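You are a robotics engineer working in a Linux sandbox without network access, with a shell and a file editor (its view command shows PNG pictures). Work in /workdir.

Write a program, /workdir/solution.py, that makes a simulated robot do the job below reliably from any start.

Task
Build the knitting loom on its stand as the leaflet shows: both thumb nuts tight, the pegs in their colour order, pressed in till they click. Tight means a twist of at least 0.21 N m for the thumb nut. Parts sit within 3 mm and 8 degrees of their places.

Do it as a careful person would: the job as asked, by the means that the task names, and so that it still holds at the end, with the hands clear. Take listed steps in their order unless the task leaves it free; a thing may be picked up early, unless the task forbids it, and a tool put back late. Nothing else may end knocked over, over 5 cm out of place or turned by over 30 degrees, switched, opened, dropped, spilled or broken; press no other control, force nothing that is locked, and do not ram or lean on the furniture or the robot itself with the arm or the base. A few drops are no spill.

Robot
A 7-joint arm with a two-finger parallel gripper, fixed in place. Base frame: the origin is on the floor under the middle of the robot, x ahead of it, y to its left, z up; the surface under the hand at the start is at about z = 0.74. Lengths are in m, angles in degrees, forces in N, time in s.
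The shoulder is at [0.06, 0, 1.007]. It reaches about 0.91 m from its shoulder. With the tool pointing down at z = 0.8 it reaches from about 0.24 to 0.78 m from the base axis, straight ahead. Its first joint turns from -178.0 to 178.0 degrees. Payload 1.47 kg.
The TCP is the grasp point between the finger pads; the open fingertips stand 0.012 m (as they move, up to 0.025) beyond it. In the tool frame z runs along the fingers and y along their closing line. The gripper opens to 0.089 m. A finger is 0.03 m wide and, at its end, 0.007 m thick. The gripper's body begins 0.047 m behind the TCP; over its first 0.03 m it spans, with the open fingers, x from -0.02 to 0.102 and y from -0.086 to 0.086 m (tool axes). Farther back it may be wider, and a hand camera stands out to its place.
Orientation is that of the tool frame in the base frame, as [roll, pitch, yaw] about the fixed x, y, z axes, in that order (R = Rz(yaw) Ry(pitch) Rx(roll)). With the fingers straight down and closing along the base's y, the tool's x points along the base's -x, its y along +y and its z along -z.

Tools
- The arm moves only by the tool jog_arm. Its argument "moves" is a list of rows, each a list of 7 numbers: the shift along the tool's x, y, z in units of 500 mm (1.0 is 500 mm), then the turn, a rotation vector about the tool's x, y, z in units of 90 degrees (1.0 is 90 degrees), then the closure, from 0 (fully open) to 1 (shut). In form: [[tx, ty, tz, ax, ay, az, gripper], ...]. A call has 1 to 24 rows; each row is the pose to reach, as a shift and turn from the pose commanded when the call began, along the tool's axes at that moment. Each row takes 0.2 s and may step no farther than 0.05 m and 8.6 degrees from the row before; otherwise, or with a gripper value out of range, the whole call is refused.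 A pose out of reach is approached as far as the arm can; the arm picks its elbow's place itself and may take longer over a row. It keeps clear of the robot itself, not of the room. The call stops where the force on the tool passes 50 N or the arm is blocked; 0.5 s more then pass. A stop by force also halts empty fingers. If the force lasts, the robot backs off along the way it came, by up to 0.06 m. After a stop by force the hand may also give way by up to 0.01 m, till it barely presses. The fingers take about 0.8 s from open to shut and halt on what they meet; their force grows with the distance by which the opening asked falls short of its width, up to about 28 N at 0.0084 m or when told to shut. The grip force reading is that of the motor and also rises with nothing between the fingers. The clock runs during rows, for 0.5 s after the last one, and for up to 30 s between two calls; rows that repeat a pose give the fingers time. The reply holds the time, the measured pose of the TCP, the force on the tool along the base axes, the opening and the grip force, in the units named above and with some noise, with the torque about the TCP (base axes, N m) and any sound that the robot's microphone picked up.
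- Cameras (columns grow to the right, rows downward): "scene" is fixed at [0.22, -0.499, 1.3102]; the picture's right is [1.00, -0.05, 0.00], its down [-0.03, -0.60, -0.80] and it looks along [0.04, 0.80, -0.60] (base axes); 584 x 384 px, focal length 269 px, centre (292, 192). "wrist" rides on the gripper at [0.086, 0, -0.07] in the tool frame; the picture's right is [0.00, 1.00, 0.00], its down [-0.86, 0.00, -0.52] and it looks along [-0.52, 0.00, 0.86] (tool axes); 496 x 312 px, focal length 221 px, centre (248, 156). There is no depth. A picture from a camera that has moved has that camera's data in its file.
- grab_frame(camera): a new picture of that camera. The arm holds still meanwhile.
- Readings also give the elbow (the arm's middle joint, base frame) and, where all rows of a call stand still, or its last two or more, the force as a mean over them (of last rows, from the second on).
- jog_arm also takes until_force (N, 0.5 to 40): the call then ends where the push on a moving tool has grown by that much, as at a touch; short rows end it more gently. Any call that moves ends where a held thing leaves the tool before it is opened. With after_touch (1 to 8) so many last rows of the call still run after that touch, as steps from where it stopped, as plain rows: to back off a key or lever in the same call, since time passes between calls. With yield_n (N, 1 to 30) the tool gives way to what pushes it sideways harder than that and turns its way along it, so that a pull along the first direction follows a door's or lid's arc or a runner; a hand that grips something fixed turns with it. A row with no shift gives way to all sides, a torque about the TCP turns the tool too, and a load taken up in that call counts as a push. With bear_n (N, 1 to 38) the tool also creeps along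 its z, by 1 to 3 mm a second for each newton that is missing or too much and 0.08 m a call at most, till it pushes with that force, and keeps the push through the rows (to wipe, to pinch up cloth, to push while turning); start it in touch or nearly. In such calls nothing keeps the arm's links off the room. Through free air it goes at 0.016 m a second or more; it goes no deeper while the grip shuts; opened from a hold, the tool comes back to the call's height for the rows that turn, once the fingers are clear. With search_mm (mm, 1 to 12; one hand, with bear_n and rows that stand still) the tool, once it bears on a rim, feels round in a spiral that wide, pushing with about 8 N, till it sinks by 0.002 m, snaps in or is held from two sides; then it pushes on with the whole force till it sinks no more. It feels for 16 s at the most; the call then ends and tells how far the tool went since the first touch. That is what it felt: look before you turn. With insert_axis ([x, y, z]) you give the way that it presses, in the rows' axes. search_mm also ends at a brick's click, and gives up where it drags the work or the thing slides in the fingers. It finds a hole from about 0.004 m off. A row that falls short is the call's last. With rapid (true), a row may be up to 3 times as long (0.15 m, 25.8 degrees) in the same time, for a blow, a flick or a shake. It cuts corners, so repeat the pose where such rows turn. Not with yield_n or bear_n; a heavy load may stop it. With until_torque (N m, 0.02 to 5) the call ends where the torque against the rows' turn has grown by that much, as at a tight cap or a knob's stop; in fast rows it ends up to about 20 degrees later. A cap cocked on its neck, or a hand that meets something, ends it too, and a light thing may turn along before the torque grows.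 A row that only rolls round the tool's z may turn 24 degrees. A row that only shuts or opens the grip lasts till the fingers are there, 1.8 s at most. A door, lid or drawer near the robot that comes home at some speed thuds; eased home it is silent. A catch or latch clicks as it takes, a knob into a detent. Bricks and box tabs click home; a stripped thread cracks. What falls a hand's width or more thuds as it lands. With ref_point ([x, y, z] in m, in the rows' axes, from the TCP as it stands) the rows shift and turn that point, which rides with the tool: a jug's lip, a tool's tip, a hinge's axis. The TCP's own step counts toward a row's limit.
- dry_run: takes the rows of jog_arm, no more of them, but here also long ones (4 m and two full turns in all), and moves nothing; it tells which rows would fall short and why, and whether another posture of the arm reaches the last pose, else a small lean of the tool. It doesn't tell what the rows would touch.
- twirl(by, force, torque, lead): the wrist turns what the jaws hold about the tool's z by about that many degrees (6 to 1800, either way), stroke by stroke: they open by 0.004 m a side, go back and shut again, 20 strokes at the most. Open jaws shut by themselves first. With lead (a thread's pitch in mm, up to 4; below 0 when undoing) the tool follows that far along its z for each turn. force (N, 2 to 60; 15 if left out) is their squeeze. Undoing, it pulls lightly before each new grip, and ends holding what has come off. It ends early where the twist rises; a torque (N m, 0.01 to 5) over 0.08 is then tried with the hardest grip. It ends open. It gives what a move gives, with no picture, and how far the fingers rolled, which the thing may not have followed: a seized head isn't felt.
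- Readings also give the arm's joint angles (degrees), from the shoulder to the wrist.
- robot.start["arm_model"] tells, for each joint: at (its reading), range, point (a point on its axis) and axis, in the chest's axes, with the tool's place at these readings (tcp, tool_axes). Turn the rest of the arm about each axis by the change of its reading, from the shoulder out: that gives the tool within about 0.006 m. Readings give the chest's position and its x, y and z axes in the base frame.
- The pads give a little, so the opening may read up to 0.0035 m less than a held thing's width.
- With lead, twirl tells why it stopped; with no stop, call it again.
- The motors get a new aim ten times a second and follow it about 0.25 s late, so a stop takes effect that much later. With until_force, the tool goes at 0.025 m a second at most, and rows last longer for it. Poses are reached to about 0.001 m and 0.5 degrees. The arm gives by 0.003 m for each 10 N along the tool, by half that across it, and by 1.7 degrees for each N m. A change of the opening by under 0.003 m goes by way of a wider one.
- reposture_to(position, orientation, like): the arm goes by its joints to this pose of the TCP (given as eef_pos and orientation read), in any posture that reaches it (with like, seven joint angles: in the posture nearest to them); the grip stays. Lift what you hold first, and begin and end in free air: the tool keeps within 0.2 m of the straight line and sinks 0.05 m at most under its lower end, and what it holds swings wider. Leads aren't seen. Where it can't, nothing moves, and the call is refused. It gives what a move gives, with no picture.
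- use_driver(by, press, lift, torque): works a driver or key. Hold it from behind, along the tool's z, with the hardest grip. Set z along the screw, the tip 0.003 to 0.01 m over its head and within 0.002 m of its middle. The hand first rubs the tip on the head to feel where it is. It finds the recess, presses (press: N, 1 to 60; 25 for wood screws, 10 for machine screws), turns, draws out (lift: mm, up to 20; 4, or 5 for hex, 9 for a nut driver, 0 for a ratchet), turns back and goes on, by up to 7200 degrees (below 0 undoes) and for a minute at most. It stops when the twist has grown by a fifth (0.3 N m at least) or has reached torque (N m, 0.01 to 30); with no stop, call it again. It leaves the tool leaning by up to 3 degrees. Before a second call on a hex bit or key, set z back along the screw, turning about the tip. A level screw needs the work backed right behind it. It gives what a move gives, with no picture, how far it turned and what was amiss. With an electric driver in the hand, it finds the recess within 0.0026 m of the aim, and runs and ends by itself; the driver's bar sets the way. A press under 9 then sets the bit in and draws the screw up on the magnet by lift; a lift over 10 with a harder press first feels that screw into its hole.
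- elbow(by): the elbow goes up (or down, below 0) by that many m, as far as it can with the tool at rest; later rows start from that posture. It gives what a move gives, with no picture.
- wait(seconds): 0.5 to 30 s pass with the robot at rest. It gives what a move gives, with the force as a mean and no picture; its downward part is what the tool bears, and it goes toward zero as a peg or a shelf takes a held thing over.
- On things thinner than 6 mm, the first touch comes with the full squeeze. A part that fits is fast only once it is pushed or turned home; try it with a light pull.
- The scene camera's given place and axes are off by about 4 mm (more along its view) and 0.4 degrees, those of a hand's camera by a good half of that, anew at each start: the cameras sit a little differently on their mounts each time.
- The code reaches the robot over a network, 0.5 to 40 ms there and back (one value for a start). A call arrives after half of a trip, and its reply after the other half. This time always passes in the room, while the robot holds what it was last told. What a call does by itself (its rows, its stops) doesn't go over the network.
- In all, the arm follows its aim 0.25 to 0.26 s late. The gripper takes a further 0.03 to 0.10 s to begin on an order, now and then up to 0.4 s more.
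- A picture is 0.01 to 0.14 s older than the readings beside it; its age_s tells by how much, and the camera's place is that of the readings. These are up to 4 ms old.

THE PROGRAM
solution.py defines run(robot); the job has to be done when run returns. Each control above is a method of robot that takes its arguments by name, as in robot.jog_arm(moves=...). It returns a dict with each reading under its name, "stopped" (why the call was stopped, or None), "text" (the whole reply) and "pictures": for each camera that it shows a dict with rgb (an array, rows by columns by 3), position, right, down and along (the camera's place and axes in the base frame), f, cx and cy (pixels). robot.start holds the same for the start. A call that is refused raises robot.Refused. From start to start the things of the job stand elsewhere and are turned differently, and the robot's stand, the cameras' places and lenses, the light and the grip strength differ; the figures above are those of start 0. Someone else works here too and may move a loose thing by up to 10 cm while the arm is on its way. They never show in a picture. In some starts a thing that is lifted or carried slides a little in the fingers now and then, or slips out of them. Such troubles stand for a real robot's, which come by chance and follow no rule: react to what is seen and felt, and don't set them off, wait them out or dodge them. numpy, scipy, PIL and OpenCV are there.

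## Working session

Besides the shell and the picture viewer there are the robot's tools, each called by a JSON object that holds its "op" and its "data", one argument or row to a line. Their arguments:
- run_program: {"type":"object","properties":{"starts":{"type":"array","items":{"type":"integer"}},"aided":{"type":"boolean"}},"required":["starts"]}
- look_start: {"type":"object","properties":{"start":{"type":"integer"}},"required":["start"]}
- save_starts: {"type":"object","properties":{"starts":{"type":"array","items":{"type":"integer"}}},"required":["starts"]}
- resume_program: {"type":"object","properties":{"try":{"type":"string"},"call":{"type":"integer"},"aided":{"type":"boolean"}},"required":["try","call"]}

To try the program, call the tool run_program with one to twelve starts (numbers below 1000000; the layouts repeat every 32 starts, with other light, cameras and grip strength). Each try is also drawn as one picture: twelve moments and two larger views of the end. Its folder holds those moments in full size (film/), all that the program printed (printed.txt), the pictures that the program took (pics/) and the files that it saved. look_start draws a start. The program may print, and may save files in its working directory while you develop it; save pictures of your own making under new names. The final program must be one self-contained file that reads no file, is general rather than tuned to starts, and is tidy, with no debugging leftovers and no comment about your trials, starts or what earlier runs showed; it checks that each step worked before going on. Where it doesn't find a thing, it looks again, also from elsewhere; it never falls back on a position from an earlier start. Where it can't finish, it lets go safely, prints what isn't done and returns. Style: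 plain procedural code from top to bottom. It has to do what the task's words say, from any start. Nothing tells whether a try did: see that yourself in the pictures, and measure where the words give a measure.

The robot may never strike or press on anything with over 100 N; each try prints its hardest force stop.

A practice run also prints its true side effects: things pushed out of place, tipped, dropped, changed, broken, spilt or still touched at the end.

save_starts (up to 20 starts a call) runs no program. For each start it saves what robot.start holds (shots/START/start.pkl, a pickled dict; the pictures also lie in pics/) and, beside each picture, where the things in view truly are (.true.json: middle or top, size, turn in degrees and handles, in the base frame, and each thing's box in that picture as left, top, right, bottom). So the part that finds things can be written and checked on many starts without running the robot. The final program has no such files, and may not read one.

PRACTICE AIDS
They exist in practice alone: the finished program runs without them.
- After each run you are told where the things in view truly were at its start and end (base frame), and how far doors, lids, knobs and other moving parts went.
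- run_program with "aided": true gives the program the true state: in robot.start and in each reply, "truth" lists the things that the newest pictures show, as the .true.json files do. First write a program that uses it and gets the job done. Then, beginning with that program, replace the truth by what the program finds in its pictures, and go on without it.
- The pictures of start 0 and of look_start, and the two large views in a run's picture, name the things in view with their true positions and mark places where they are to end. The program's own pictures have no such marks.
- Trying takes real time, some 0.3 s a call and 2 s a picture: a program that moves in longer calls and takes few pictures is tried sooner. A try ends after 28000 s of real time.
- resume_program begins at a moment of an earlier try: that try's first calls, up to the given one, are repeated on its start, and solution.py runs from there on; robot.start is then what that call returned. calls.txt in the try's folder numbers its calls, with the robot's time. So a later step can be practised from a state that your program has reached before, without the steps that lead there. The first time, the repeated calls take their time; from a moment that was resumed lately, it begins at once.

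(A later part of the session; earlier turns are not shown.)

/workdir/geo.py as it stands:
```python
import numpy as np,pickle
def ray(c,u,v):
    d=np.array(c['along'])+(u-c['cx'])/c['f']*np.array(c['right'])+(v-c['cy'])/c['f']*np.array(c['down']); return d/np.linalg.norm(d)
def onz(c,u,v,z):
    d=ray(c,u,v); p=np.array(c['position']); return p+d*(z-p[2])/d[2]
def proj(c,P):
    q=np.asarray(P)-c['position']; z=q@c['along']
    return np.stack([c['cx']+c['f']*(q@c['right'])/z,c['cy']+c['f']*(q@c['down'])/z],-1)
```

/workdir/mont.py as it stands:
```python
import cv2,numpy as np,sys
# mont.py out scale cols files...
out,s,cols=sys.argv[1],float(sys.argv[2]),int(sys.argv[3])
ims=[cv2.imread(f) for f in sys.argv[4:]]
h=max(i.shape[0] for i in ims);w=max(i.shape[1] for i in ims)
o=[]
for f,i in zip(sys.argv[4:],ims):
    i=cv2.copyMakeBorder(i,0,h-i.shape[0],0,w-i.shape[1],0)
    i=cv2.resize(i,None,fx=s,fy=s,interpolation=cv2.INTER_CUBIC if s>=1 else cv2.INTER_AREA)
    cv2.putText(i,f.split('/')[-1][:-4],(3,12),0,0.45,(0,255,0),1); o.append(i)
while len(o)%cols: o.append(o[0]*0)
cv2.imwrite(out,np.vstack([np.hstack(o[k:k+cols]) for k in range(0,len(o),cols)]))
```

View /workdir/v/a.png

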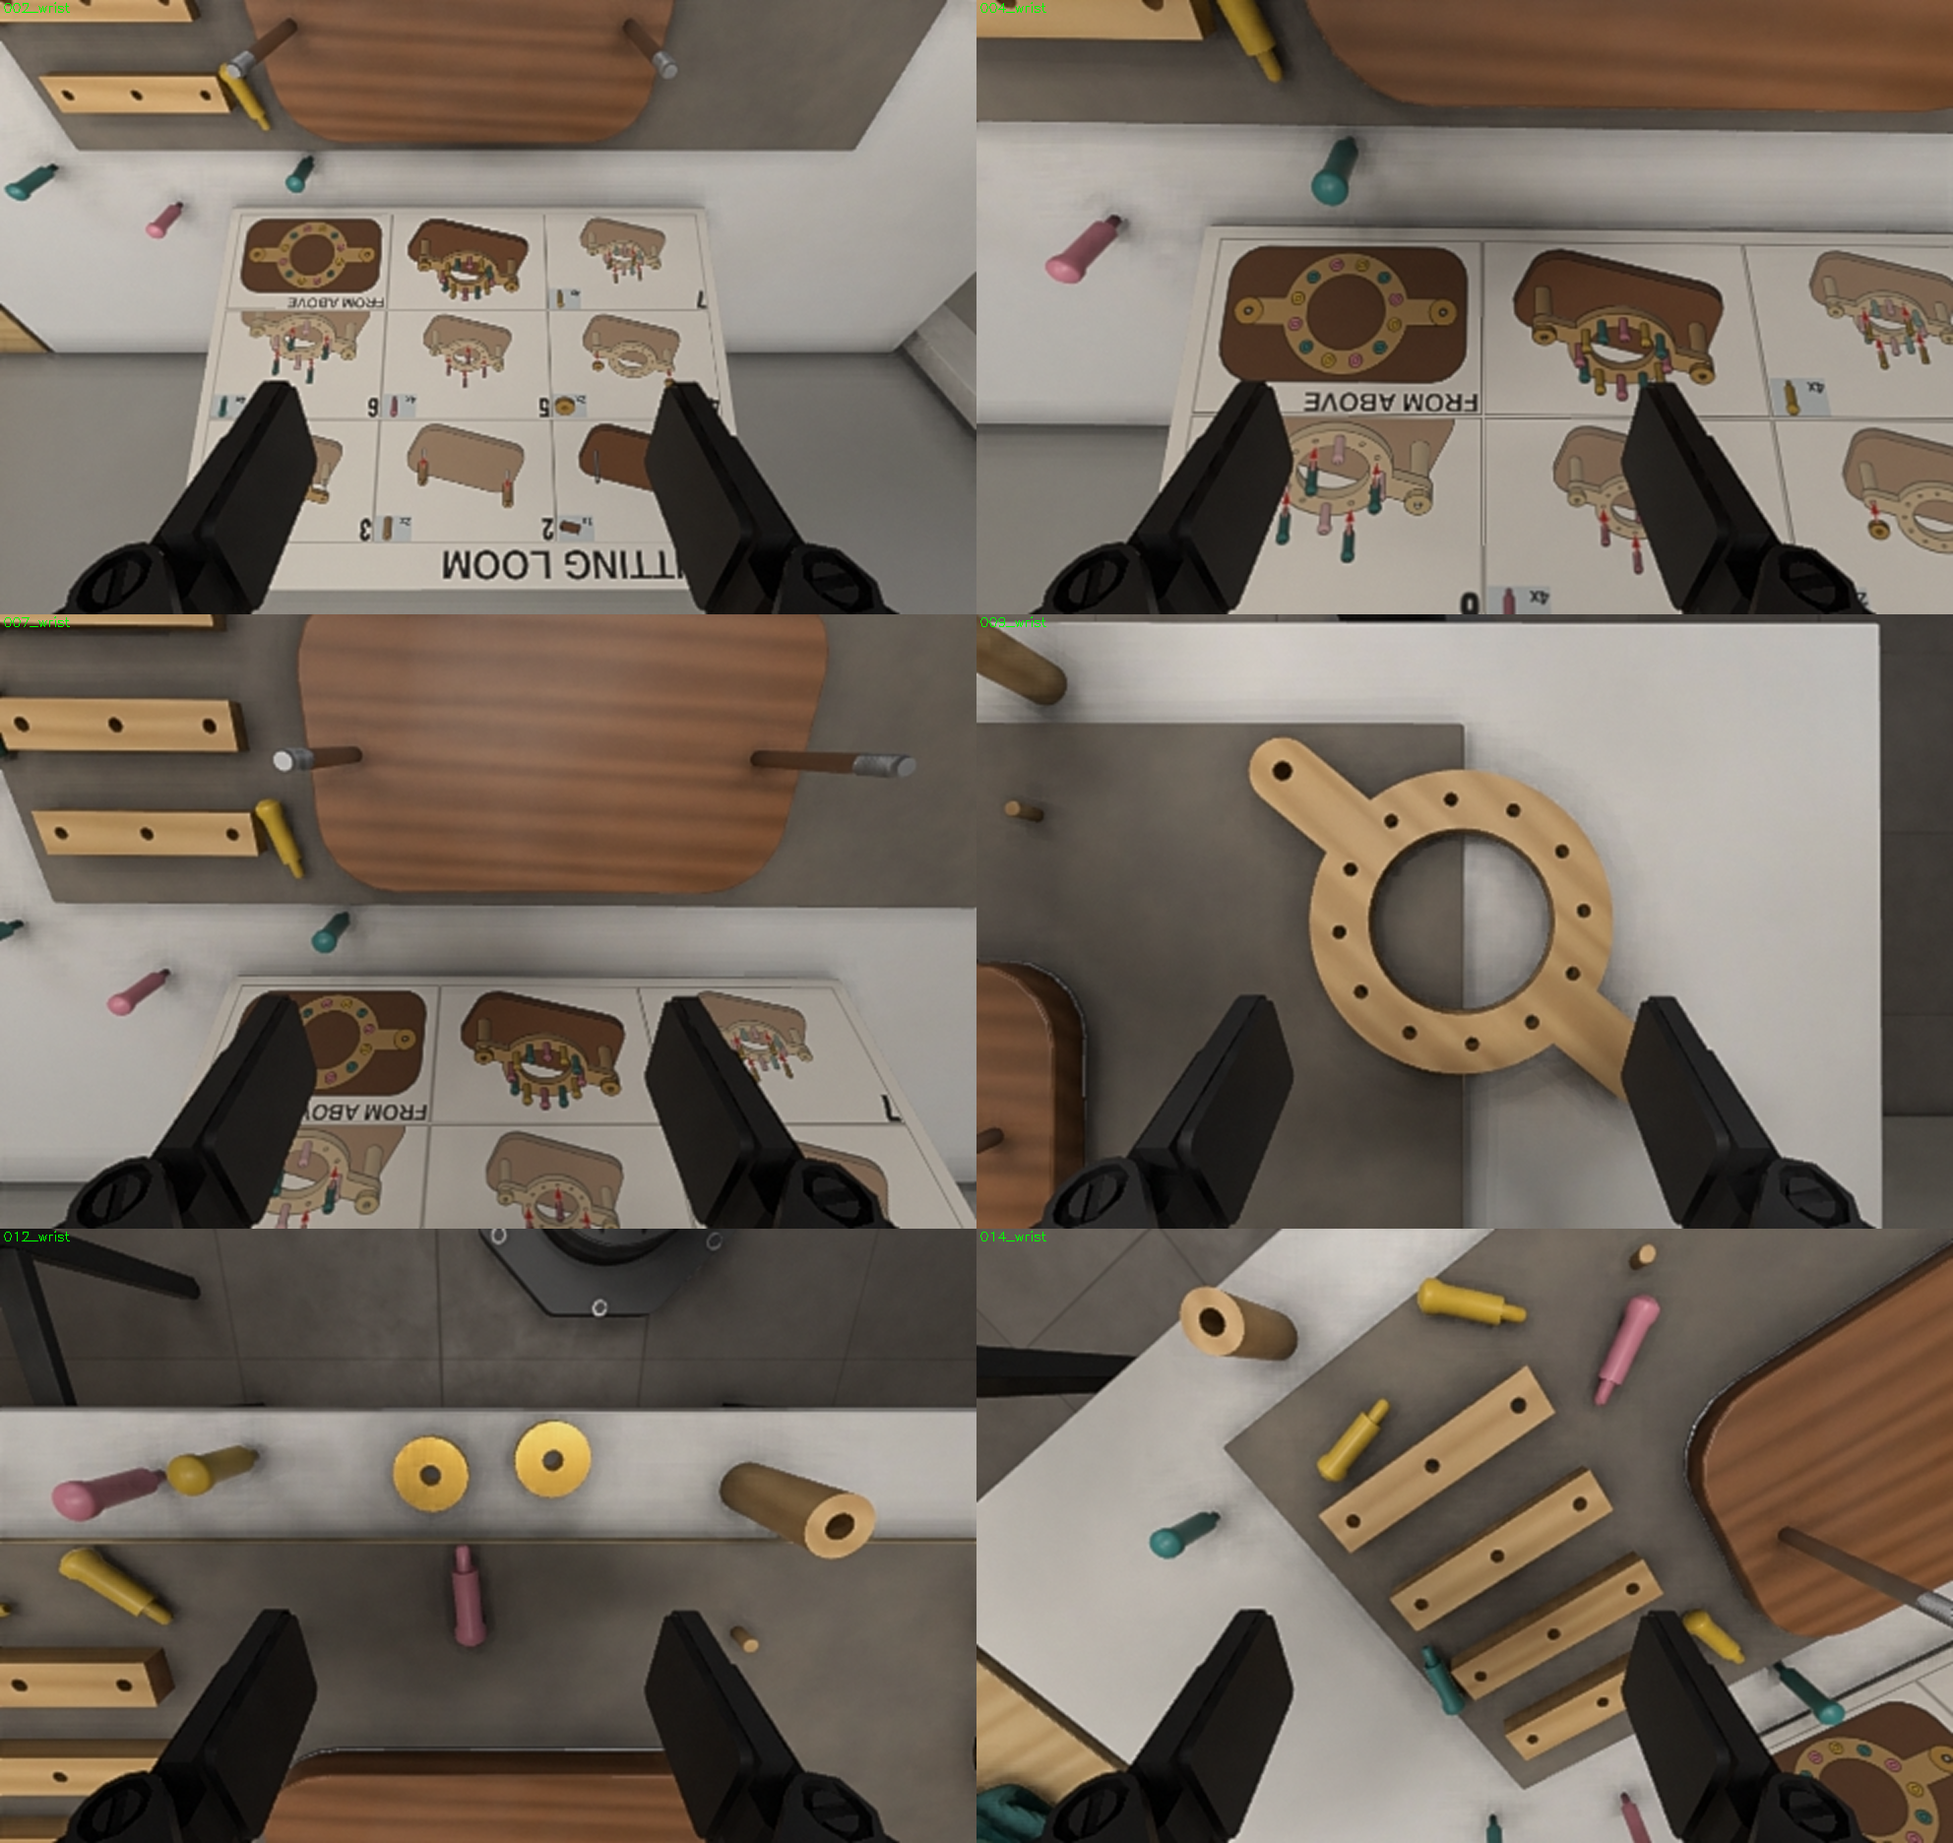

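```bash
cd /workdir
cat > k_arm.py <<'E'
import numpy as np, cv2, time, pickle
from scipy.spatial.transform import Rotation
UP=np.array([0,0,1.])
ARM={}
def unit(v):
    v=np.asarray(v,float); return v/np.linalg.norm(v,axis=-1,keepdims=True)
def turn(axis,deg):
    return Rotation.from_rotvec(np.radians(np.asarray(deg,float))[...,None]*np.asarray(axis,float)).as_matrix()
def learn_arm(start):
    m=start['arm_model']; chest=np.array(start['chest position'])
    ARM.update(at=np.array(m['at']),limits=np.array(m['range']),points=np.array(m['point'])+chest,axes=unit(m['axis']),
               tcp=np.array(m['tcp'])+chest,frame=np.array(m['tool_axes']).T)
def forward(q):
    """Tool places, tool axes, joint points and joint axes for rows of joint angles."""
    n=len(q); R=np.tile(np.eye(3),(n,1,1)); t=np.zeros((n,3)); pts=[];axs=[]
    for j in range(7):
        a,c=ARM['axes'][j],ARM['points'][j]
        pts.append(R@c+t); axs.append(R@a)
        R=R@turn(a,q[:,j]-ARM['at'][j]); t=pts[-1]-R@c
    return R@ARM['tcp']+t,R@ARM['frame'],np.stack(pts,1),np.stack(axs,1)
def solve(p,R,q,steps=40,bias=0.1):
    q=np.array(q,float); lo,hi=ARM['limits'][:,0]+4,ARM['limits'][:,1]-4
    for k in range(steps+1):
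        fp,fR,pts,axs=forward(q)
        e=np.hstack([p-fp,0.3*Rotation.from_matrix(R@fR.transpose(0,2,1)).as_rotvec()])
        if k==steps: break
        J=np.concatenate([np.cross(axs,fp[:,None]-pts),0.3*axs],2)
        pull=np.zeros_like(q); pull[:,2]=-np.radians(q[:,2])*bias*(k<steps-8)
        rest=e-np.einsum('nji,nj->ni',J,pull)
        dq=pull+(J@np.linalg.solve(J.transpose(0,2,1)@J+4e-4*np.eye(6),rest[...,None]))[...,0]
        dq*=np.minimum(1,0.4/(np.abs(dq).max(1,keepdims=True)+1e-9))
        q=q+np.degrees(dq); q[:,6]=(q[:,6]+180)%360-180
        q[:,:6]=np.clip(q[:,:6],lo[:6],hi[:6])
    return q,(np.linalg.norm(e,axis=1)<0.001)&(np.abs(q[:,6])<hi[6])
def posture(p,R):
    p=np.atleast_2d(p); R=np.reshape(R,(-1,3,3))
    w=p-0.25*R[:,:,2]-ARM['points'][0]
    q=np.tile([0,20,0,90,0,70,0.],(len(p),1)); q[:,0]=np.degrees(np.arctan2(w[:,1],w[:,0]))
    fR=forward(q)[1]
    q[:,6]=np.degrees(np.arctan2((fR[:,:,1]*R[:,:,0]).sum(1)-(fR[:,:,0]*R[:,:,1]).sum(1),(fR[:,:,0]*R[:,:,0]).sum(1)+(fR[:,:,1]*R[:,:,1]).sum(1)))
    return solve(p,R,q)
def tool(side,lean=0.,toward=0.):
    """camera on azimuth `side`; fingers lean by `lean` toward azimuth `toward`"""
    ax=np.array([np.sin(np.radians(toward)),-np.cos(np.radians(toward)),0])
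    return turn(ax,lean)@turn(UP,side)@np.diag([1.,-1,-1])
NOW={}
def note(r,aimed=False):
    NOW.update(r=r,p=np.array(r['eef_pos']),R=Rotation.from_euler('xyz',r['orientation'],degrees=True).as_matrix(),q=np.array(r['joint angles']))
    if not aimed: NOW.update(aim_p=NOW['p'],aim_R=NOW['R'])
    return r
def move(robot,p,R=None,grip=None,step=0.04,hold=1,**kw):
    if grip is not None: NOW['grip']=grip
    R=NOW['aim_R'] if R is None else R; p=np.array(p,float)
    while True:
        p0,R0=NOW['aim_p'],NOW['aim_R']
        d=R0.T@(p-p0); w=Rotation.from_matrix(R0.T@R).as_rotvec(degrees=True)
        n=max(1,int(np.ceil(max(np.linalg.norm(d)/step,np.linalg.norm(w)/8)))); m=min(n,24-hold)
        rows=[[*(d*k/n/0.5),*(w*k/n/90),NOW['grip']] for k in list(range(1,m+1))+[m]*hold]
        r=robot.jog_arm(moves=np.array(rows).tolist(),**kw)
        NOW.update(aim_p=p0+R0@d*m/n,aim_R=R0@Rotation.from_rotvec(w*m/n,degrees=True).as_matrix())
        bad=bool(r['stopped']) or 'out of reach' in r['text']
        note(r,not bad)
        if m==n or bad: return r
def goto(robot,p,R):
    q,ok=posture(p,R)
    r=robot.reposture_to(position=[float(x) for x in p],orientation=Rotation.from_matrix(R).as_euler('xyz',degrees=True).tolist(),like=q[0].tolist())
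    note(r); NOW.update(aim_p=np.array(p,float),aim_R=R,like=q[0],ok=ok[0]); return r
def snap(robot,name,cam='wrist'):
    r=robot.grab_frame(camera=cam); c=r['pictures'][cam]
    pickle.dump({'c':c,'r':{k:v for k,v in r.items() if k!='pictures'}},open(name+'.pkl','wb'))
    return r
LOG=[]
def log(*a):
    with open('log.txt','a') as f: print(*a,file=f)
def err(tag):
    r=NOW['r']
    log(tag,'t',r['time_s'],'dp',((NOW['p']-NOW['aim_p'])*1000).round(1),'dR',Rotation.from_matrix(NOW['R']@NOW['aim_R'].T).as_rotvec(degrees=True).round(2),'q',NOW['q'],'F',r['ft_force'],'w',r['gripper_width'],r['grip_force'],r['stopped'])
E
cat k_arm.py - > solution.py <<'E'
def run(robot):
    learn_arm(robot.start); note(robot.start); NOW['grip']=0.
    for p,R in [([0.4,0.2,0.98],tool(45)),([0.6,0.0,0.95],tool(-90,30,0)),([0.4,0.1,0.95],tool(120,45,100)),([0.5,0.2,0.95],tool(45,45,45)),([0.5,0.2,0.95],tool(-135,70,45)),([0.4,0.2,0.98],tool(45))]:
        t=time.time()
        try: r=goto(robot,p,R)
        except robot.Refused as e: log('refused',e); continue
        err('goto'); log('  like',NOW['like'].round(1),NOW['ok'],time.time()-t,forward(NOW['q'][None])[0].round(4))
        note(robot.wait(seconds=0.5),True); err(' wait')
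        move(robot,np.array(p)-[0,0,0.05],hold=0); err(' down')
        note(robot.wait(seconds=0.5),True); err(' wait')
        move(robot,np.array(p)-[0,0.001,0.05],hold=0); err(' 1mm')
        move(robot,np.array(p),hold=0); err(' up')
    log(r['text'])
    move(robot,NOW['aim_p'],tool(135)); err('turn')
    move(robot,NOW['aim_p'],tool(0)); err('turn')
    move(robot,NOW['aim_p'],tool(-90)); err('turn')
    for g in (0.2,0.4,0.6,0.7,0.8,0.9,1.0,0.8,0.6):
        t=time.time(); move(robot,NOW['aim_p'],grip=g); err(f'grip {g} {time.time()-t:.2f}')
    r=snap(robot,'a'); log(r.keys())
E
```

```text
(no output)
```

{"op": "run_program", "data": {
  "starts": [0]
}}

```text
start 0: the program ran to its end; ended at 69 s after 49 calls; force stops 0; side effects: none; picture: runs/005_start0/film.png
truly, at the start (base frame, m): loom ring middle [0.272, 0.433, 0.756], turned -85.0 degrees; wooden sleeve middle [0.336, 0.201, 0.767], turned 173.0 degrees; wooden sleeve middle [0.587, -0.051, 0.767], turned 71.0 degrees; thumb nut middle [0.387, 0.13, 0.747], turned -67.0 degrees; thumb nut middle [0.426, 0.1, 0.747], turned -153.0 degrees; pink loom peg middle [0.841, 0.2, 0.763], turned -122.0 degrees; teal loom peg middle [0.682, -0.079, 0.763], turned 102.0 degrees; yellow loom peg middle [0.625, -0.006, 0.755], turned 58.0 degrees; pink loom peg middle [0.512, 0.018, 0.763], turned 52.0 degrees; teal loom peg middle [0.755, 0.056, 0.755], turned 123.0 degrees; yellow loom peg middle [0.7, 0.205, 0.755], turned -30.0 degrees; pink loom peg middle [0.454, 0.147, 0.755], turned 139.0 degrees; teal loom peg middle [0.877, 0.113, 0.763], turned -17.0 degrees; yellow loom peg middle [0.477, 0.041, 0.763], turned 146.0 degrees; pink loom peg middle [0.566,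 0.107, 0.755], turned -100.0 degrees; teal loom peg middle [0.719, 0.261, 0.763], turned -42.0 degrees
truly, at the end (base frame, m): loom ring middle [0.272, 0.433, 0.756], turned -85.0 degrees; wooden sleeve middle [0.336, 0.201, 0.767], turned 173.0 degrees; wooden sleeve middle [0.587, -0.051, 0.767], turned 71.0 degrees; thumb nut middle [0.387, 0.13, 0.747], turned -67.0 degrees; thumb nut middle [0.426, 0.1, 0.747], turned -153.0 degrees; pink loom peg middle [0.841, 0.2, 0.763], turned -122.0 degrees; teal loom peg middle [0.682, -0.079, 0.763], turned 102.0 degrees; yellow loom peg middle [0.625, -0.006, 0.755], turned 58.0 degrees; pink loom peg middle [0.512, 0.018, 0.763], turned 52.0 degrees; teal loom peg middle [0.755, 0.056, 0.755], turned 123.0 degrees; yellow loom peg middle [0.7, 0.205, 0.755], turned -30.0 degrees; pink loom peg middle [0.454, 0.147, 0.755], turned 139.0 degrees; teal loom peg middle [0.877, 0.113, 0.763], turned -17.0 degrees; yellow loom peg middle [0.477, 0.041, 0.763], turned 146.0 degrees; pink loom peg middle [0.566, 0.107, 0.755], turned -100.0 degrees; teal loom peg middle [0.719, 0.261, 0.763], turned -42.0 degrees
```

```bash
cd /workdir; cat $(ls -d runs/*|tail -1)/log.txt | sed 's/  */ /g'
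```

```text
goto t 3.0 dp [0.1 0.3 0.2] dR [ 0.14 0.14 -0. ] q [ 3.070e+01 -1.480e+01 -3.000e-01 1.301e+02 1.000e-01 6.470e+01
 -1.460e+01] F [-0.6, -0.1, 0.1] w 0.0888 0.0 None
 like [ 30.5 -14.8 -0. 130.2 0. 64.6 -14.5] True 2.15476131439209 [[0.4 0.1999 0.9807]]
 wait t 4.0 dp [0.1 0.5 0.1] dR [0.07 0.07 0.2 ] q [ 3.080e+01 -1.470e+01 -3.000e-01 1.301e+02 1.000e-01 6.470e+01
 -1.470e+01] F [0.7, -0.9, -0.1] w 0.0888 0.0 None
 down t 4.9 dp [ 0.1 -0.2 1.2] dR [0.07 0.07 0.1 ] q [ 3.050e+01 -1.180e+01 -1.000e-01 1.357e+02 1.000e-01 5.620e+01
 -1.480e+01] F [0.8, -1.1, 0.7] w 0.0888 0.1 None
 wait t 6.0 dp [-0.2 0.1 0.7] dR [0.07 0.07 0.2 ] q [ 3.060e+01 -1.180e+01 -1.000e-01 1.358e+02 1.000e-01 5.610e+01
 -1.480e+01] F [-0.5, 0.2, -0.3] w 0.0888 0.1 None
 1mm t 6.7 dp [-0.3 0.2 0.3] dR [0.07 0.07 0.1 ] q [ 3.050e+01 -1.190e+01 -2.000e-01 1.359e+02 1.000e-01 5.610e+01
 -1.490e+01] F [0.2, -0.8, 0.4] w 0.0888 0.0 None
 up t 7.6 dp [-0.3 -1.1 -0.1] dR [0.07 0.07 0.1 ] q [ 3.030e+01 -1.500e+01 0.000e+00 1.304e+02 1.000e-01 6.460e+01
 -1.490e+01] F [0.6, -0.2, 0.4] w 0.0888 0.0 None
goto t 10.5 dp [ 0.2 0.1 -0.2] dR [ 0.1 0.1 -0.2] q [ 5.8 -1.1 -5.8 133.7 -0.2 17.5 90.3] F [0.9, -0.7, -0.3] w 0.0888 0.1 None
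 like [ -0. -1.1 -0. 133.8 -0. 17.3 90. ] True 1.403944730758667 [[6.002e-01 2.000e-04 9.502e-01]]
 wait t 11.5 dp [ 0. 0.4 -0.2] dR [0.1 0.1 0. ] q [ 5.8 -1.1 -5.8 133.7 -0.2 17.5 90.3] F [-0.7, -0.7, -0.1] w 0.0888 0.1 None
 down t 12.4 dp [ 0.4 -0.9 0.4] dR [ 0.1 0.1 -0.1] q [ 5.6 4.7 -5.5 136.4 2.3 9. 88.2] F [-0.1, 0.0, 0.3] w 0.0888 0.0 None
 wait t 13.5 dp [ 0.1 -0.8 0.4] dR [0.1 0.1 0. ] q [ 5.6 4.7 -5.5 136.5 2.2 9. 88.3] F [0.9, -1.0, 0.6] w 0.0888 0.0 None
 1mm t 14.2 dp [ 0.3 -0.6 0.6] dR [0.1 0.2 0. ] q [ 5.5 4.7 -5.4 136.5 2.5 9. 87.9] F [-0.8, -0.4, -0.8] w 0.0888 0.0 None
 up t 15.2 dp [ 0.1 -0.2 0.9] dR [ 0. 0.1 -0. ] q [ 5.8 -1.2 -5.9 133.6 -0.2 17.7 90.1] F [-0.5, 0.5, 0.3] w 0.0888 0.2 None
goto t 20.6 dp [-0.1 -0.2 0. ] dR [-0.28 0.14 -0.08] q [ -10.4 -12. 1.3 139.2 43.6 75.9 -149. ] F [-0.7, 0.3, 0.1] w 0.0888 0.0 None
 like [ -10.4 -11.9 1.3 139.2 43.8 75.9 -149.3] True 2.531299114227295 [[0.3999 0.0992 0.9502]]
 wait t 21.6 dp [ 0. -0.3 0. ] dR [-0.28 0.14 -0.08] q [ -10.4 -12. 1.3 139.2 43.6 75.9 -148.9] F [0.7, 0.0, -1.0] w 0.0888 0.0 None
 down t 22.7 dp [ 1. -0.6 -2.3] dR [-0.07 0.02 0.12] q [ -9.6 -5.9 1.5 142.1 46.1 69.1 -155.3] F [-0.8, -0.3, -0.2] w 0.0888 0.1 None
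 wait t 23.7 dp [ 1.2 -0.7 -2. ] dR [-0.15 -0.04 0.12] q [ -9.6 -6. 1.5 142.1 46.1 69. -155.2] F [-0.4, -0.2, 0.7] w 0.0888 0.0 None
 1mm t 24.5 dp [ 1. -0.9 -1. ] dR [-0.15 -0.04 0.12] q [ -9.7 -6.1 1.4 142. 45.9 69.2 -155.2] F [-0.3, -0.2, -0.3] w 0.0888 0.0 None
 up t 25.4 dp [ 0.9 -0.8 -0.2] dR [-0.31 -0.16 0.02] q [ -9.9 -11.9 0.8 139.1 43.5 75.7 -149.2] F [-0.3, 0.1, -0.2] w 0.0888 0.0 None
goto t 27.4 dp [-0.2 0.1 0.1] dR [0.15 0.15 0.21] q [ 27.5 -11.7 -1.3 145.2 76.9 13.6 -90.2] F [-0.1, 0.4, 0.3] w 0.0888 0.1 None
 like [ 28.8 -11.7 -2.2 145.2 76.9 12.9 -90.1] True 1.0444910526275635 [[0.5 0.1998 0.9502]]
 wait t 28.4 dp [0. 0. 0.3] dR [0.1 0.1 0.24] q [ 27.5 -11.7 -1.3 145.2 76.9 13.6 -90.3] F [-0.2, -1.0, -0.8] w 0.0888 0.0 None
 down t 29.4 dp [ 0.7 0. -0.8] dR [ 0.24 -0.04 0.24] q [ 28.9 -3.8 -2.6 142.7 100.2 13.5 -114.2] F [-0.1, -0.9, 0.0] w 0.0888 0.1 None
 wait t 30.4 dp [ 0.4 0. -1.6] dR [0.1 0.1 0.24] q [ 28.9 -3.7 -2.6 142.7 100. 13.5 -114. ] F [-0.2, -0.1, -1.5] w 0.0888 0.0 None
 1mm t 31.1 dp [ 0.3 -0.4 -1.4] dR [0.1 0.1 0.24] q [ 28.8 -3.8 -2.7 142.9 99.9 13.6 -114. ] F [-0.2, -1.0, -0.3] w 0.0888 0.0 None
 up t 32.1 dp [ 0.4 -0.1 -1.6] dR [0.03 0.17 0.24] q [ 27.8 -11.5 -1.6 145.2 77.1 13.5 -90.6] F [0.1, 0.4, 0.5] w 0.0888 0.0 None
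goto t 35.2 dp [-0.4 0.1 0.3] dR [-0.07 0.07 0. ] q [ 22.1 -11.5 -5.2 150.5 132.3 36. 30.2] F [-0.8, 0.4, -0.2] w 0.0888 0.1 None
 like [ 18.4 -11.3 -1.6 150.6 132.3 36.7 30.6] True 1.741689920425415 [[0.4995 0.2001 0.9504]]
 wait t 36.3 dp [ 0.1 -0.1 -0.1] dR [-0.14 -0. 0.12] q [ 22. -11.4 -5.2 150.5 132.2 36.1 30.1] F [-0.5, 1.2, 0.4] w 0.0888 0.0 None
 down t 37.2 dp [ 0.8 -0.3 -0.9] dR [-0.07 -0.07 0.12] q [ 20.7 -2.6 -5.8 151.2 137.6 44.2 21.6] F [-0.5, 0.4, 0.5] w 0.0888 0.1 None
 wait t 38.2 dp [ 0.5 -0.1 -0.9] dR [-0.14 -0. 0.12] q [ 20.7 -2.7 -5.8 151.2 137.6 44.1 21.7] F [0.4, 0.6, -0.3] w 0.0888 0.0 None
 1mm t 39.0 dp [ 0.5 0.9 -0.9] dR [-0.14 -0. 0.12] q [ 20.7 -2.7 -5.8 151.2 137.6 44.1 21.7] F [0.5, 0.2, 0.1] w 0.0888 0.0 None
 up t 39.9 dp [-0.1 0.1 0.2] dR [-0.21 0.07 0.12] q [ 21.6 -11.5 -4.8 150.4 132.1 36. 30.4] F [-0.2, -0.2, 0.3] w 0.0888 0.2 None
goto t 43.3 dp [-0.4 -0.4 0.1] dR [-0.14 -0.14 -0. ] q [ 28.7 -15. 1.7 130.3 0.3 64.6 -14.8] F [-0.1, 0.1, -0.4] w 0.0888 0.0 None
 like [ 30.5 -14.8 -0. 130.2 0. 64.6 -14.5] True 2.399639844894409 [[0.3995 0.1996 0.9807]]
 wait t 44.3 dp [0. 0. 0.1] dR [-0. -0. -0.1] q [ 28.7 -14.8 1.6 130.2 0.5 64.6 -14.9] F [0.9, -0.3, 0.7] w 0.0888 0.0 None
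 down t 45.2 dp [0.7 0.3 1.5] dR [-0.07 0.07 -0.1 ] q [ 28.5 -11.7 1.9 135.5 0.5 56.2 -14.9] F [-0.6, -0.5, 0.6] w 0.0888 0.2 None
 wait t 46.3 dp [0.5 0.2 1.2] dR [-0. -0. -0.1] q [ 28.5 -11.8 1.9 135.7 0.5 56.1 -14.9] F [-0.7, 0.7, 0.1] w 0.0888 0.0 None
 1mm t 47.0 dp [0.7 0.2 1. ] dR [-0. -0. -0.1] q [ 28.4 -11.9 1.8 135.8 0.4 56.1 -15. ] F [0.2, -0.1, 0.5] w 0.0888 0.1 None
 up t 47.9 dp [ 0.3 -1.8 0.1] dR [ 0.07 -0.07 -0.1 ] q [ 28.2 -15. 1.8 130.4 0.5 64.5 -15.2] F [-0.4, -0.7, -0.1] w 0.0888 0.0 None
time_s: 43.3
eef_pos: [0.3996, 0.1996, 0.9801]
orientation: [179.8, 0.0, 45.0]
ft_force: [-0.1, 0.1, -0.4]
moment: [0.0, -0.05, 0.01]
gripper_width: 0.0888
grip_force: 0.0
joint angles: [28.7, -15.0, 1.7, 130.3, 0.3, 64.6, -14.8]
elbow: [0.0356, -0.0109, 1.3027]
chest position: [-0.0001, -0.0001, 1.0072]
chest axes: [[1.0, 0.0, 0.0], [0.0, 1.0, 0.0], [0.0, 0.0, 1.0]]
turn t 51.1 dp [0. 0.4 0.5] dR [ 0.07 -0.07 0.1 ] q [ 37.8 -15. -6.7 130.2 -1.9 64.6 -103. ] F [0.6, 0.6, 0.2] w 0.0888 0.1 None
turn t 55.2 dp [-0.5 0.3 0.4] dR [ 0. -0.1 0.1] q [ 24.1 -15. 5.9 130.3 1.6 64.6 29.1] F [-1.2, 0.0, -1.0] w 0.0888 0.1 None
turn t 58.4 dp [0.4 0.8 0. ] dR [ 0. -0.1 -0. ] q [ 12.8 -15.4 16.3 130.2 4.7 64.7 116.5] F [-0.4, 0.5, -0.6] w 0.0888 0.0 None
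grip 0.2 1.44 t 59.7 dp [ 0.1 0.7 -0.2] dR [ 0. -0.1 -0. ] q [ 12.8 -15.4 16.3 130.2 4.7 64.7 116.5] F [0.1, -0.3, 0.0] w 0.0707 0.1 None
grip 0.4 0.58 t 60.9 dp [ 0.1 0.7 -0.2] dR [ 0. -0.1 -0. ] q [ 12.8 -15.4 16.3 130.2 4.7 64.7 116.5] F [0.0, 0.1, -0.8] w 0.0529 0.1 None
grip 0.6 0.82 t 62.0 dp [ 0.1 0.7 -0.2] dR [ 0. -0.1 -0. ] q [ 12.8 -15.4 16.3 130.2 4.7 64.7 116.5] F [0.6, 0.5, -0.1] w 0.0359 0.1 None
grip 0.7 0.82 t 63.1 dp [ 0.1 0.7 -0.2] dR [ 0. -0.1 -0. ] q [ 12.8 -15.4 16.3 130.2 4.7 64.7 116.5] F [0.2, -0.4, 0.6] w 0.0267 0.0 None
grip 0.8 0.60 t 64.3 dp [ 0.1 0.7 -0.2] dR [ 0. -0.1 -0. ] q [ 12.8 -15.4 16.3 130.2 4.7 64.7 116.5] F [0.2, -0.2, 1.5] w 0.0179 0.0 None
grip 0.9 1.05 t 65.4 dp [ 0.1 0.7 -0.2] dR [ 0. -0.1 -0. ] q [ 12.8 -15.4 16.3 130.2 4.7 64.7 116.5] F [0.4, 0.2, -0.7] w 0.008 0.2 None
grip 1.0 0.67 t 66.5 dp [ 0.1 0.7 -0.2] dR [ 0. -0.1 -0. ] q [ 12.8 -15.4 16.3 130.2 4.7 64.7 116.5] F [-0.7, 0.3, -0.9] w 0.0 22.2 None
grip 0.8 0.91 t 67.9 dp [ 0.1 0.7 -0.2] dR [ 0. -0.1 -0. ] q [ 12.8 -15.4 16.3 130.2 4.7 64.7 116.5] F [0.1, -0.3, 0.6] w 0.018 0.0 None
grip 0.6 0.78 t 69.0 dp [ 0.1 0.7 -0.2] dR [ 0. -0.1 -0. ] q [ 12.8 -15.4 16.3 130.2 4.7 64.7 116.5] F [0.0, 0.0, 0.5] w 0.036 0.1 None
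dict_keys(['stopped', 'text', 'taken', 'pictures'])
```

```bash
cd /workdir; cat > t1.py <<'E'
from geo import *
import cv2
np.set_printoptions(suppress=True,precision=3)
xs=np.arange(-0.3,1.0,0.004); ys=np.arange(-0.8,0.9,0.004)
X,Y=np.meshgrid(xs,ys,indexing='ij'); P=np.stack([X,Y,X*0+0.768],-1)
out=[]
for i in range(32):
    d=pickle.load(open(f'shots/{i}/start.pkl','rb')); c=d['pictures']['scene']
    uv=proj(c,P).astype(np.float32); uv[((P-c['position'])@c['along'])<0.05]=-9
    im=cv2.remap(c['rgb'],uv[...,0],uv[...,1],cv2.INTER_LINEAR)
    f=im.astype(float)+4; rg=np.log(f[...,0]/f[...,1]); gb=np.log(f[...,1]/f[...,2])
    m=((rg>0.33)&(rg>0.9*gb)&(f[...,0]>60)).astype(np.uint8)
    m=cv2.morphologyEx(m,cv2.MORPH_CLOSE,np.ones((3,3),np.uint8));m=cv2.morphologyEx(m,cv2.MORPH_OPEN,np.ones((7,7),np.uint8))
    res=[]
    for k in cv2.findContours(m,cv2.RETR_EXTERNAL,cv2.CHAIN_APPROX_NONE)[0]:
        (a,b),(w,h),an=cv2.minAreaRect(k)
        if w<h: w,h,an=h,w,an+90
        res.append((abs(w*.004-.26)+abs(h*.004-.15),xs[0]+b*.004,ys[0]+a*.004,w*.004,h*.004,(90-an+90)%180-90))
    res.sort(); print(i,np.array(res[:2]).round(3).tolist()); out.append(res[0][1:3])
print(np.round(out,3).tolist())
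E
python3 t1.py
```

```text
0 [[0.02, 0.558, 0.292, 0.263, 0.167, -45.0], [0.261, 0.69, 0.438, 0.101, 0.048, -68.199]]
1 [[0.006, 0.483, 0.355, 0.26, 0.144, -45.0], [0.246, 0.808, 0.558, 0.084, 0.08, -90.0]]
2 []Traceback (most recent call last):
  File "/workdir/t1.py", line 19, in <module>
    res.sort(); print(i,np.array(res[:2]).round(3).tolist()); out.append(res[0][1:3])
                                                                         ~~~^^^
IndexError: list index out of range
```

```bash
cd /workdir; python3 - <<'E'
s=open('t1.py').read()
s=s.replace("    m=((rg>0.33)&(rg>0.9*gb)&(f[...,0]>60)).astype(np.uint8)","""    F=c['rgb'].astype(float)+4; rg-=np.median(np.log(F[...,0]/F[...,1])); gb-=np.median(np.log(F[...,1]/F[...,2]))
    m=((rg>0.19)&(rg>0.9*gb)&(f[...,0]>50)).astype(np.uint8)""").replace("res.sort();","res.append((9,0,0,0,0,0));res.sort();")
open('t1.py','w').write(s)
E
python3 t1.py
```

```text
0 [[0.028, 0.559, 0.293, 0.269, 0.17, -45.0], [0.253, 0.688, 0.438, 0.107, 0.05, -67.38]]
1 [[0.006, 0.485, 0.353, 0.266, 0.15, -45.0], [0.238, 0.806, 0.56, 0.088, 0.084, -90.0]]
2 [[0.034, 0.509, 0.261, 0.226, 0.15, -45.0], [9.0, 0.0, 0.0, 0.0, 0.0, 0.0]]
3 [[0.045, 0.507, 0.411, 0.215, 0.15, -45.0], [9.0, 0.0, 0.0, 0.0, 0.0, 0.0]]
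4 [[0.009, 0.45, 0.326, 0.266, 0.153, -45.0], [0.21, 0.706, 0.666, 0.1, 0.1, 0.0]]
5 [[0.009, 0.386, 0.454, 0.266, 0.153, -45.0], [0.235, 0.59, 0.791, 0.114, 0.061, -63.435]]
6 [[0.014, 0.56, 0.422, 0.269, 0.156, -45.0], [0.221, 0.834, 0.761, 0.111, 0.078, -68.199]]
7 [[0.048, 0.458, 0.374, 0.215, 0.147, -45.0], [9.0, 0.0, 0.0, 0.0, 0.0, 0.0]]
8 [[0.009, 0.56, 0.35, 0.269, 0.15, -45.0], [0.204, 0.721, 0.777, 0.127, 0.08, -67.38]]
9 [[0.029, 0.523, 0.311, 0.288, 0.15, -45.0], [0.206, 0.834, 0.624, 0.108, 0.096, 0.0]]
10 [[0.017, 0.559, 0.491, 0.272, 0.156, -45.0], [0.226, 0.818, 0.814, 0.092, 0.092, 0.0]]
11 [[0.009, 0.49, 0.286, 0.266, 0.153, -45.0], [0.278, 0.653, 0.503, 0.093, 0.039, -56.31]]
12 [[0.006, 0.555, 0.355, 0.26, 0.144, -45.0], [0.28, 0.69, 0.62, 0.093, 0.037, -56.31]]
13 [[0.003, 0.568, 0.354, 0.263, 0.15, -45.0], [0.244, 0.725, 0.665, 0.117, 0.049, -57.995]]
14 [[0.006, 0.379, 0.461, 0.263, 0.147, -45.0], [0.272, 0.489, 0.785, 0.095, 0.042, -56.31]]
15 [[0.017, 0.389, 0.387, 0.274, 0.153, -45.0], [0.246, 0.596, 0.664, 0.109, 0.055, -60.255]]
16 [[0.003, 0.49, 0.284, 0.263, 0.15, -45.0], [9.0, 0.0, 0.0, 0.0, 0.0, 0.0]]
17 [[0.013, 0.548, 0.356, 0.271, 0.152, -46.273], [0.206, 0.876, 0.666, 0.104, 0.1, 0.0]]
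18 [[0.006, 0.595, 0.323, 0.266, 0.15, -45.0], [0.29, 0.759, 0.576, 0.082, 0.037, -54.462]]
19 [[0.013, 0.516, 0.461, 0.269, 0.154, -43.919], [0.29, 0.62, 0.592, 0.064, 0.056, -90.0]]
20 [[0.003, 0.456, 0.382, 0.263, 0.15, -45.0], [0.239, 0.64, 0.708, 0.116, 0.055, -60.255]]
21 [[0.011, 0.501, 0.355, 0.252, 0.147, -45.0], [0.342, 0.608, 0.642, 0.036, 0.032, -90.0]]
22 [[0.032, 0.518, 0.317, 0.276, 0.167, -43.091], [0.334, 0.638, 0.432, 0.04, 0.036, -90.0]]
23 [[0.011, 0.487, 0.429, 0.269, 0.153, -45.0], [0.238, 0.738, 0.716, 0.088, 0.084, -90.0]]
24 [[0.02, 0.442, 0.368, 0.263, 0.167, -45.0], [0.253, 0.496, 0.56, 0.107, 0.05, -63.435]]
25 [[0.014, 0.626, 0.11, 0.268, 0.156, -90.0], [0.286, 0.792, 0.09, 0.076, 0.048, -90.0]]
26 [[0.009, 0.416, 0.418, 0.269, 0.15, -45.0], [0.235, 0.638, 0.755, 0.11, 0.065, -65.225]]
27 [[0.014, 0.592, 0.3, 0.26, 0.164, -45.0], [0.259, 0.681, 0.467, 0.099, 0.052, -69.444]]
28 [[0.011, 0.481, 0.349, 0.267, 0.154, -46.169], [0.198, 0.828, 0.622, 0.112, 0.1, 0.0]]
29 [[0.018, 0.596, 0.154, 0.276, 0.152, -90.0], [0.334, 0.774, 0.16, 0.048, 0.028, -90.0]]
30 [[0.012, 0.417, 0.423, 0.269, 0.147, -45.0], [9.0, 0.0, 0.0, 0.0, 0.0, 0.0]]
31 [[0.007, 0.492, 0.425, 0.266, 0.149, -44.119], [0.205, 0.73, 0.783, 0.123, 0.081, -66.801]]
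[[0.559, 0.293], [0.485, 0.353], [0.509, 0.261], [0.507, 0.411], [0.45, 0.326], [0.386, 0.454], [0.56, 0.422], [0.458, 0.374], [0.56, 0.35], [0.523, 0.311], [0.559, 0.491], [0.49, 0.286], [0.555, 0.355], [0.568, 0.354], [0.379, 0.461], [0.389, 0.387], [0.49, 0.284], [0.548, 0.356], [0.595, 0.323], [0.516, 0.461], [0.456, 0.382], [0.501, 0.355], [0.518, 0.317], [0.487, 0.429], [0.442, 0.368], [0.626, 0.11], [0.416, 0.418], [0.592, 0.3], [0.481, 0.349], [0.596, 0.154], [0.417, 0.423], [0.492, 0.425]]
```

```bash
cd /workdir; sed -i 's/^LOG=\[\]/np.set_printoptions(suppress=True,linewidth=200)/' k_arm.py; cat > k_find0.py <<'E'
CAM_AT=np.array([0.086,0,-0.07]); CAM_AXES=np.array([[0,1,0],[-0.8556,0,-0.5177],[-0.5177,0,0.8556]])
def proj(c,P):
    q=np.asarray(P)-c['position']; z=np.maximum(q@c['along'],1e-3)
    return np.stack([c['cx']+c['f']*(q@c['right'])/z,c['cy']+c['f']*(q@c['down'])/z],-1)
def rough_stand(c):
    xs=np.arange(-0.3,1.0,0.004); ys=np.arange(-0.8,0.9,0.004)
    X,Y=np.meshgrid(xs,ys,indexing='ij'); P=np.stack([X,Y,X*0+0.768],-1)
    uv=np.clip(proj(c,P),-9,2000).astype(np.float32)
    f=cv2.remap(c['rgb'],uv[...,0],uv[...,1],cv2.INTER_LINEAR).astype(float)+4; rg=np.log(f[...,0]/f[...,1]); gb=np.log(f[...,1]/f[...,2])
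    F=c['rgb'].astype(float)+4; rg-=np.median(np.log(F[...,0]/F[...,1])); gb-=np.median(np.log(F[...,1]/F[...,2]))
    m=((rg>0.19)&(rg>0.9*gb)&(f[...,0]>50)).astype(np.uint8)
    m=cv2.morphologyEx(m,cv2.MORPH_CLOSE,np.ones((3,3),np.uint8));m=cv2.morphologyEx(m,cv2.MORPH_OPEN,np.ones((7,7),np.uint8))
    res=[]
    for k in cv2.findContours(m,cv2.RETR_EXTERNAL,cv2.CHAIN_APPROX_NONE)[0]:
        (a,b),(w,h),an=cv2.minAreaRect(k)
        if w<h: w,h,an=h,w,an+90
        res.append((abs(w*.004-.26)+abs(h*.004-.15),xs[0]+b*.004,ys[0]+a*.004,90-an))
    _,x,y,yaw=min(res); B=turn(UP,yaw)
    if B[:2,1]@[x,y]<0: B=turn(UP,yaw+180)
    return np.array([x,y,0]),B
def view_pose(target,dist,side,slants=(0,10,20,30,40,50)):
    out=np.degrees(np.arctan2(target[1],target[0]-0.06))
    for s in slants:
        R=turn([np.sin(np.radians(out)),-np.cos(np.radians(out)),0],s)@tool(side,31.17,side)
        p=target-R@CAM_AXES[2]*dist-R@CAM_AT
        if posture(p,R)[1][0]: return p,R
E
cat k_arm.py k_find0.py - > solution.py <<'E'
def run(robot):
    learn_arm(robot.start); note(robot.start); NOW['grip']=0.
    o,B=rough_stand(robot.start['pictures']['scene']); far=np.degrees(np.arctan2(B[1,1],B[0,1]))
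    W=lambda u,v,z:o+B@[u,v,z]
    n=0
    plan=[(0.2,-0.05,.24,far),(0.2,-0.05,.2,far-80),(0.33,-0.17,.27,far-30),(0.33,0.06,.27,far-30),(0.13,0.08,.28,far),(0.2,-0.05,.2,far+70),(0.08,-0.2,.27,far),(0,0,.3,far),(-0.15,-0.2,.27,far),(-0.33,-0.05,.3,far+20),(-0.1,0.06,.3,far)]
    for u,v,d,side in plan:
        pr=view_pose(W(u,v,0.76),d,side)
        if pr is None: log('no pose',u,v); continue
        try: goto(robot,*pr)
        except robot.Refused as e: log('refused',e); continue
        err('goto'); snap(robot,f'a{n:02d}'); n+=1
    R=tool(far,75,far); p=W(0.1,0.21,0.79)-R@CAM_AXES[2]*0.24-R@CAM_AT
    goto(robot,p,R); err('leaf'); snap(robot,'leaf')
E
```

```text
(no output)
```

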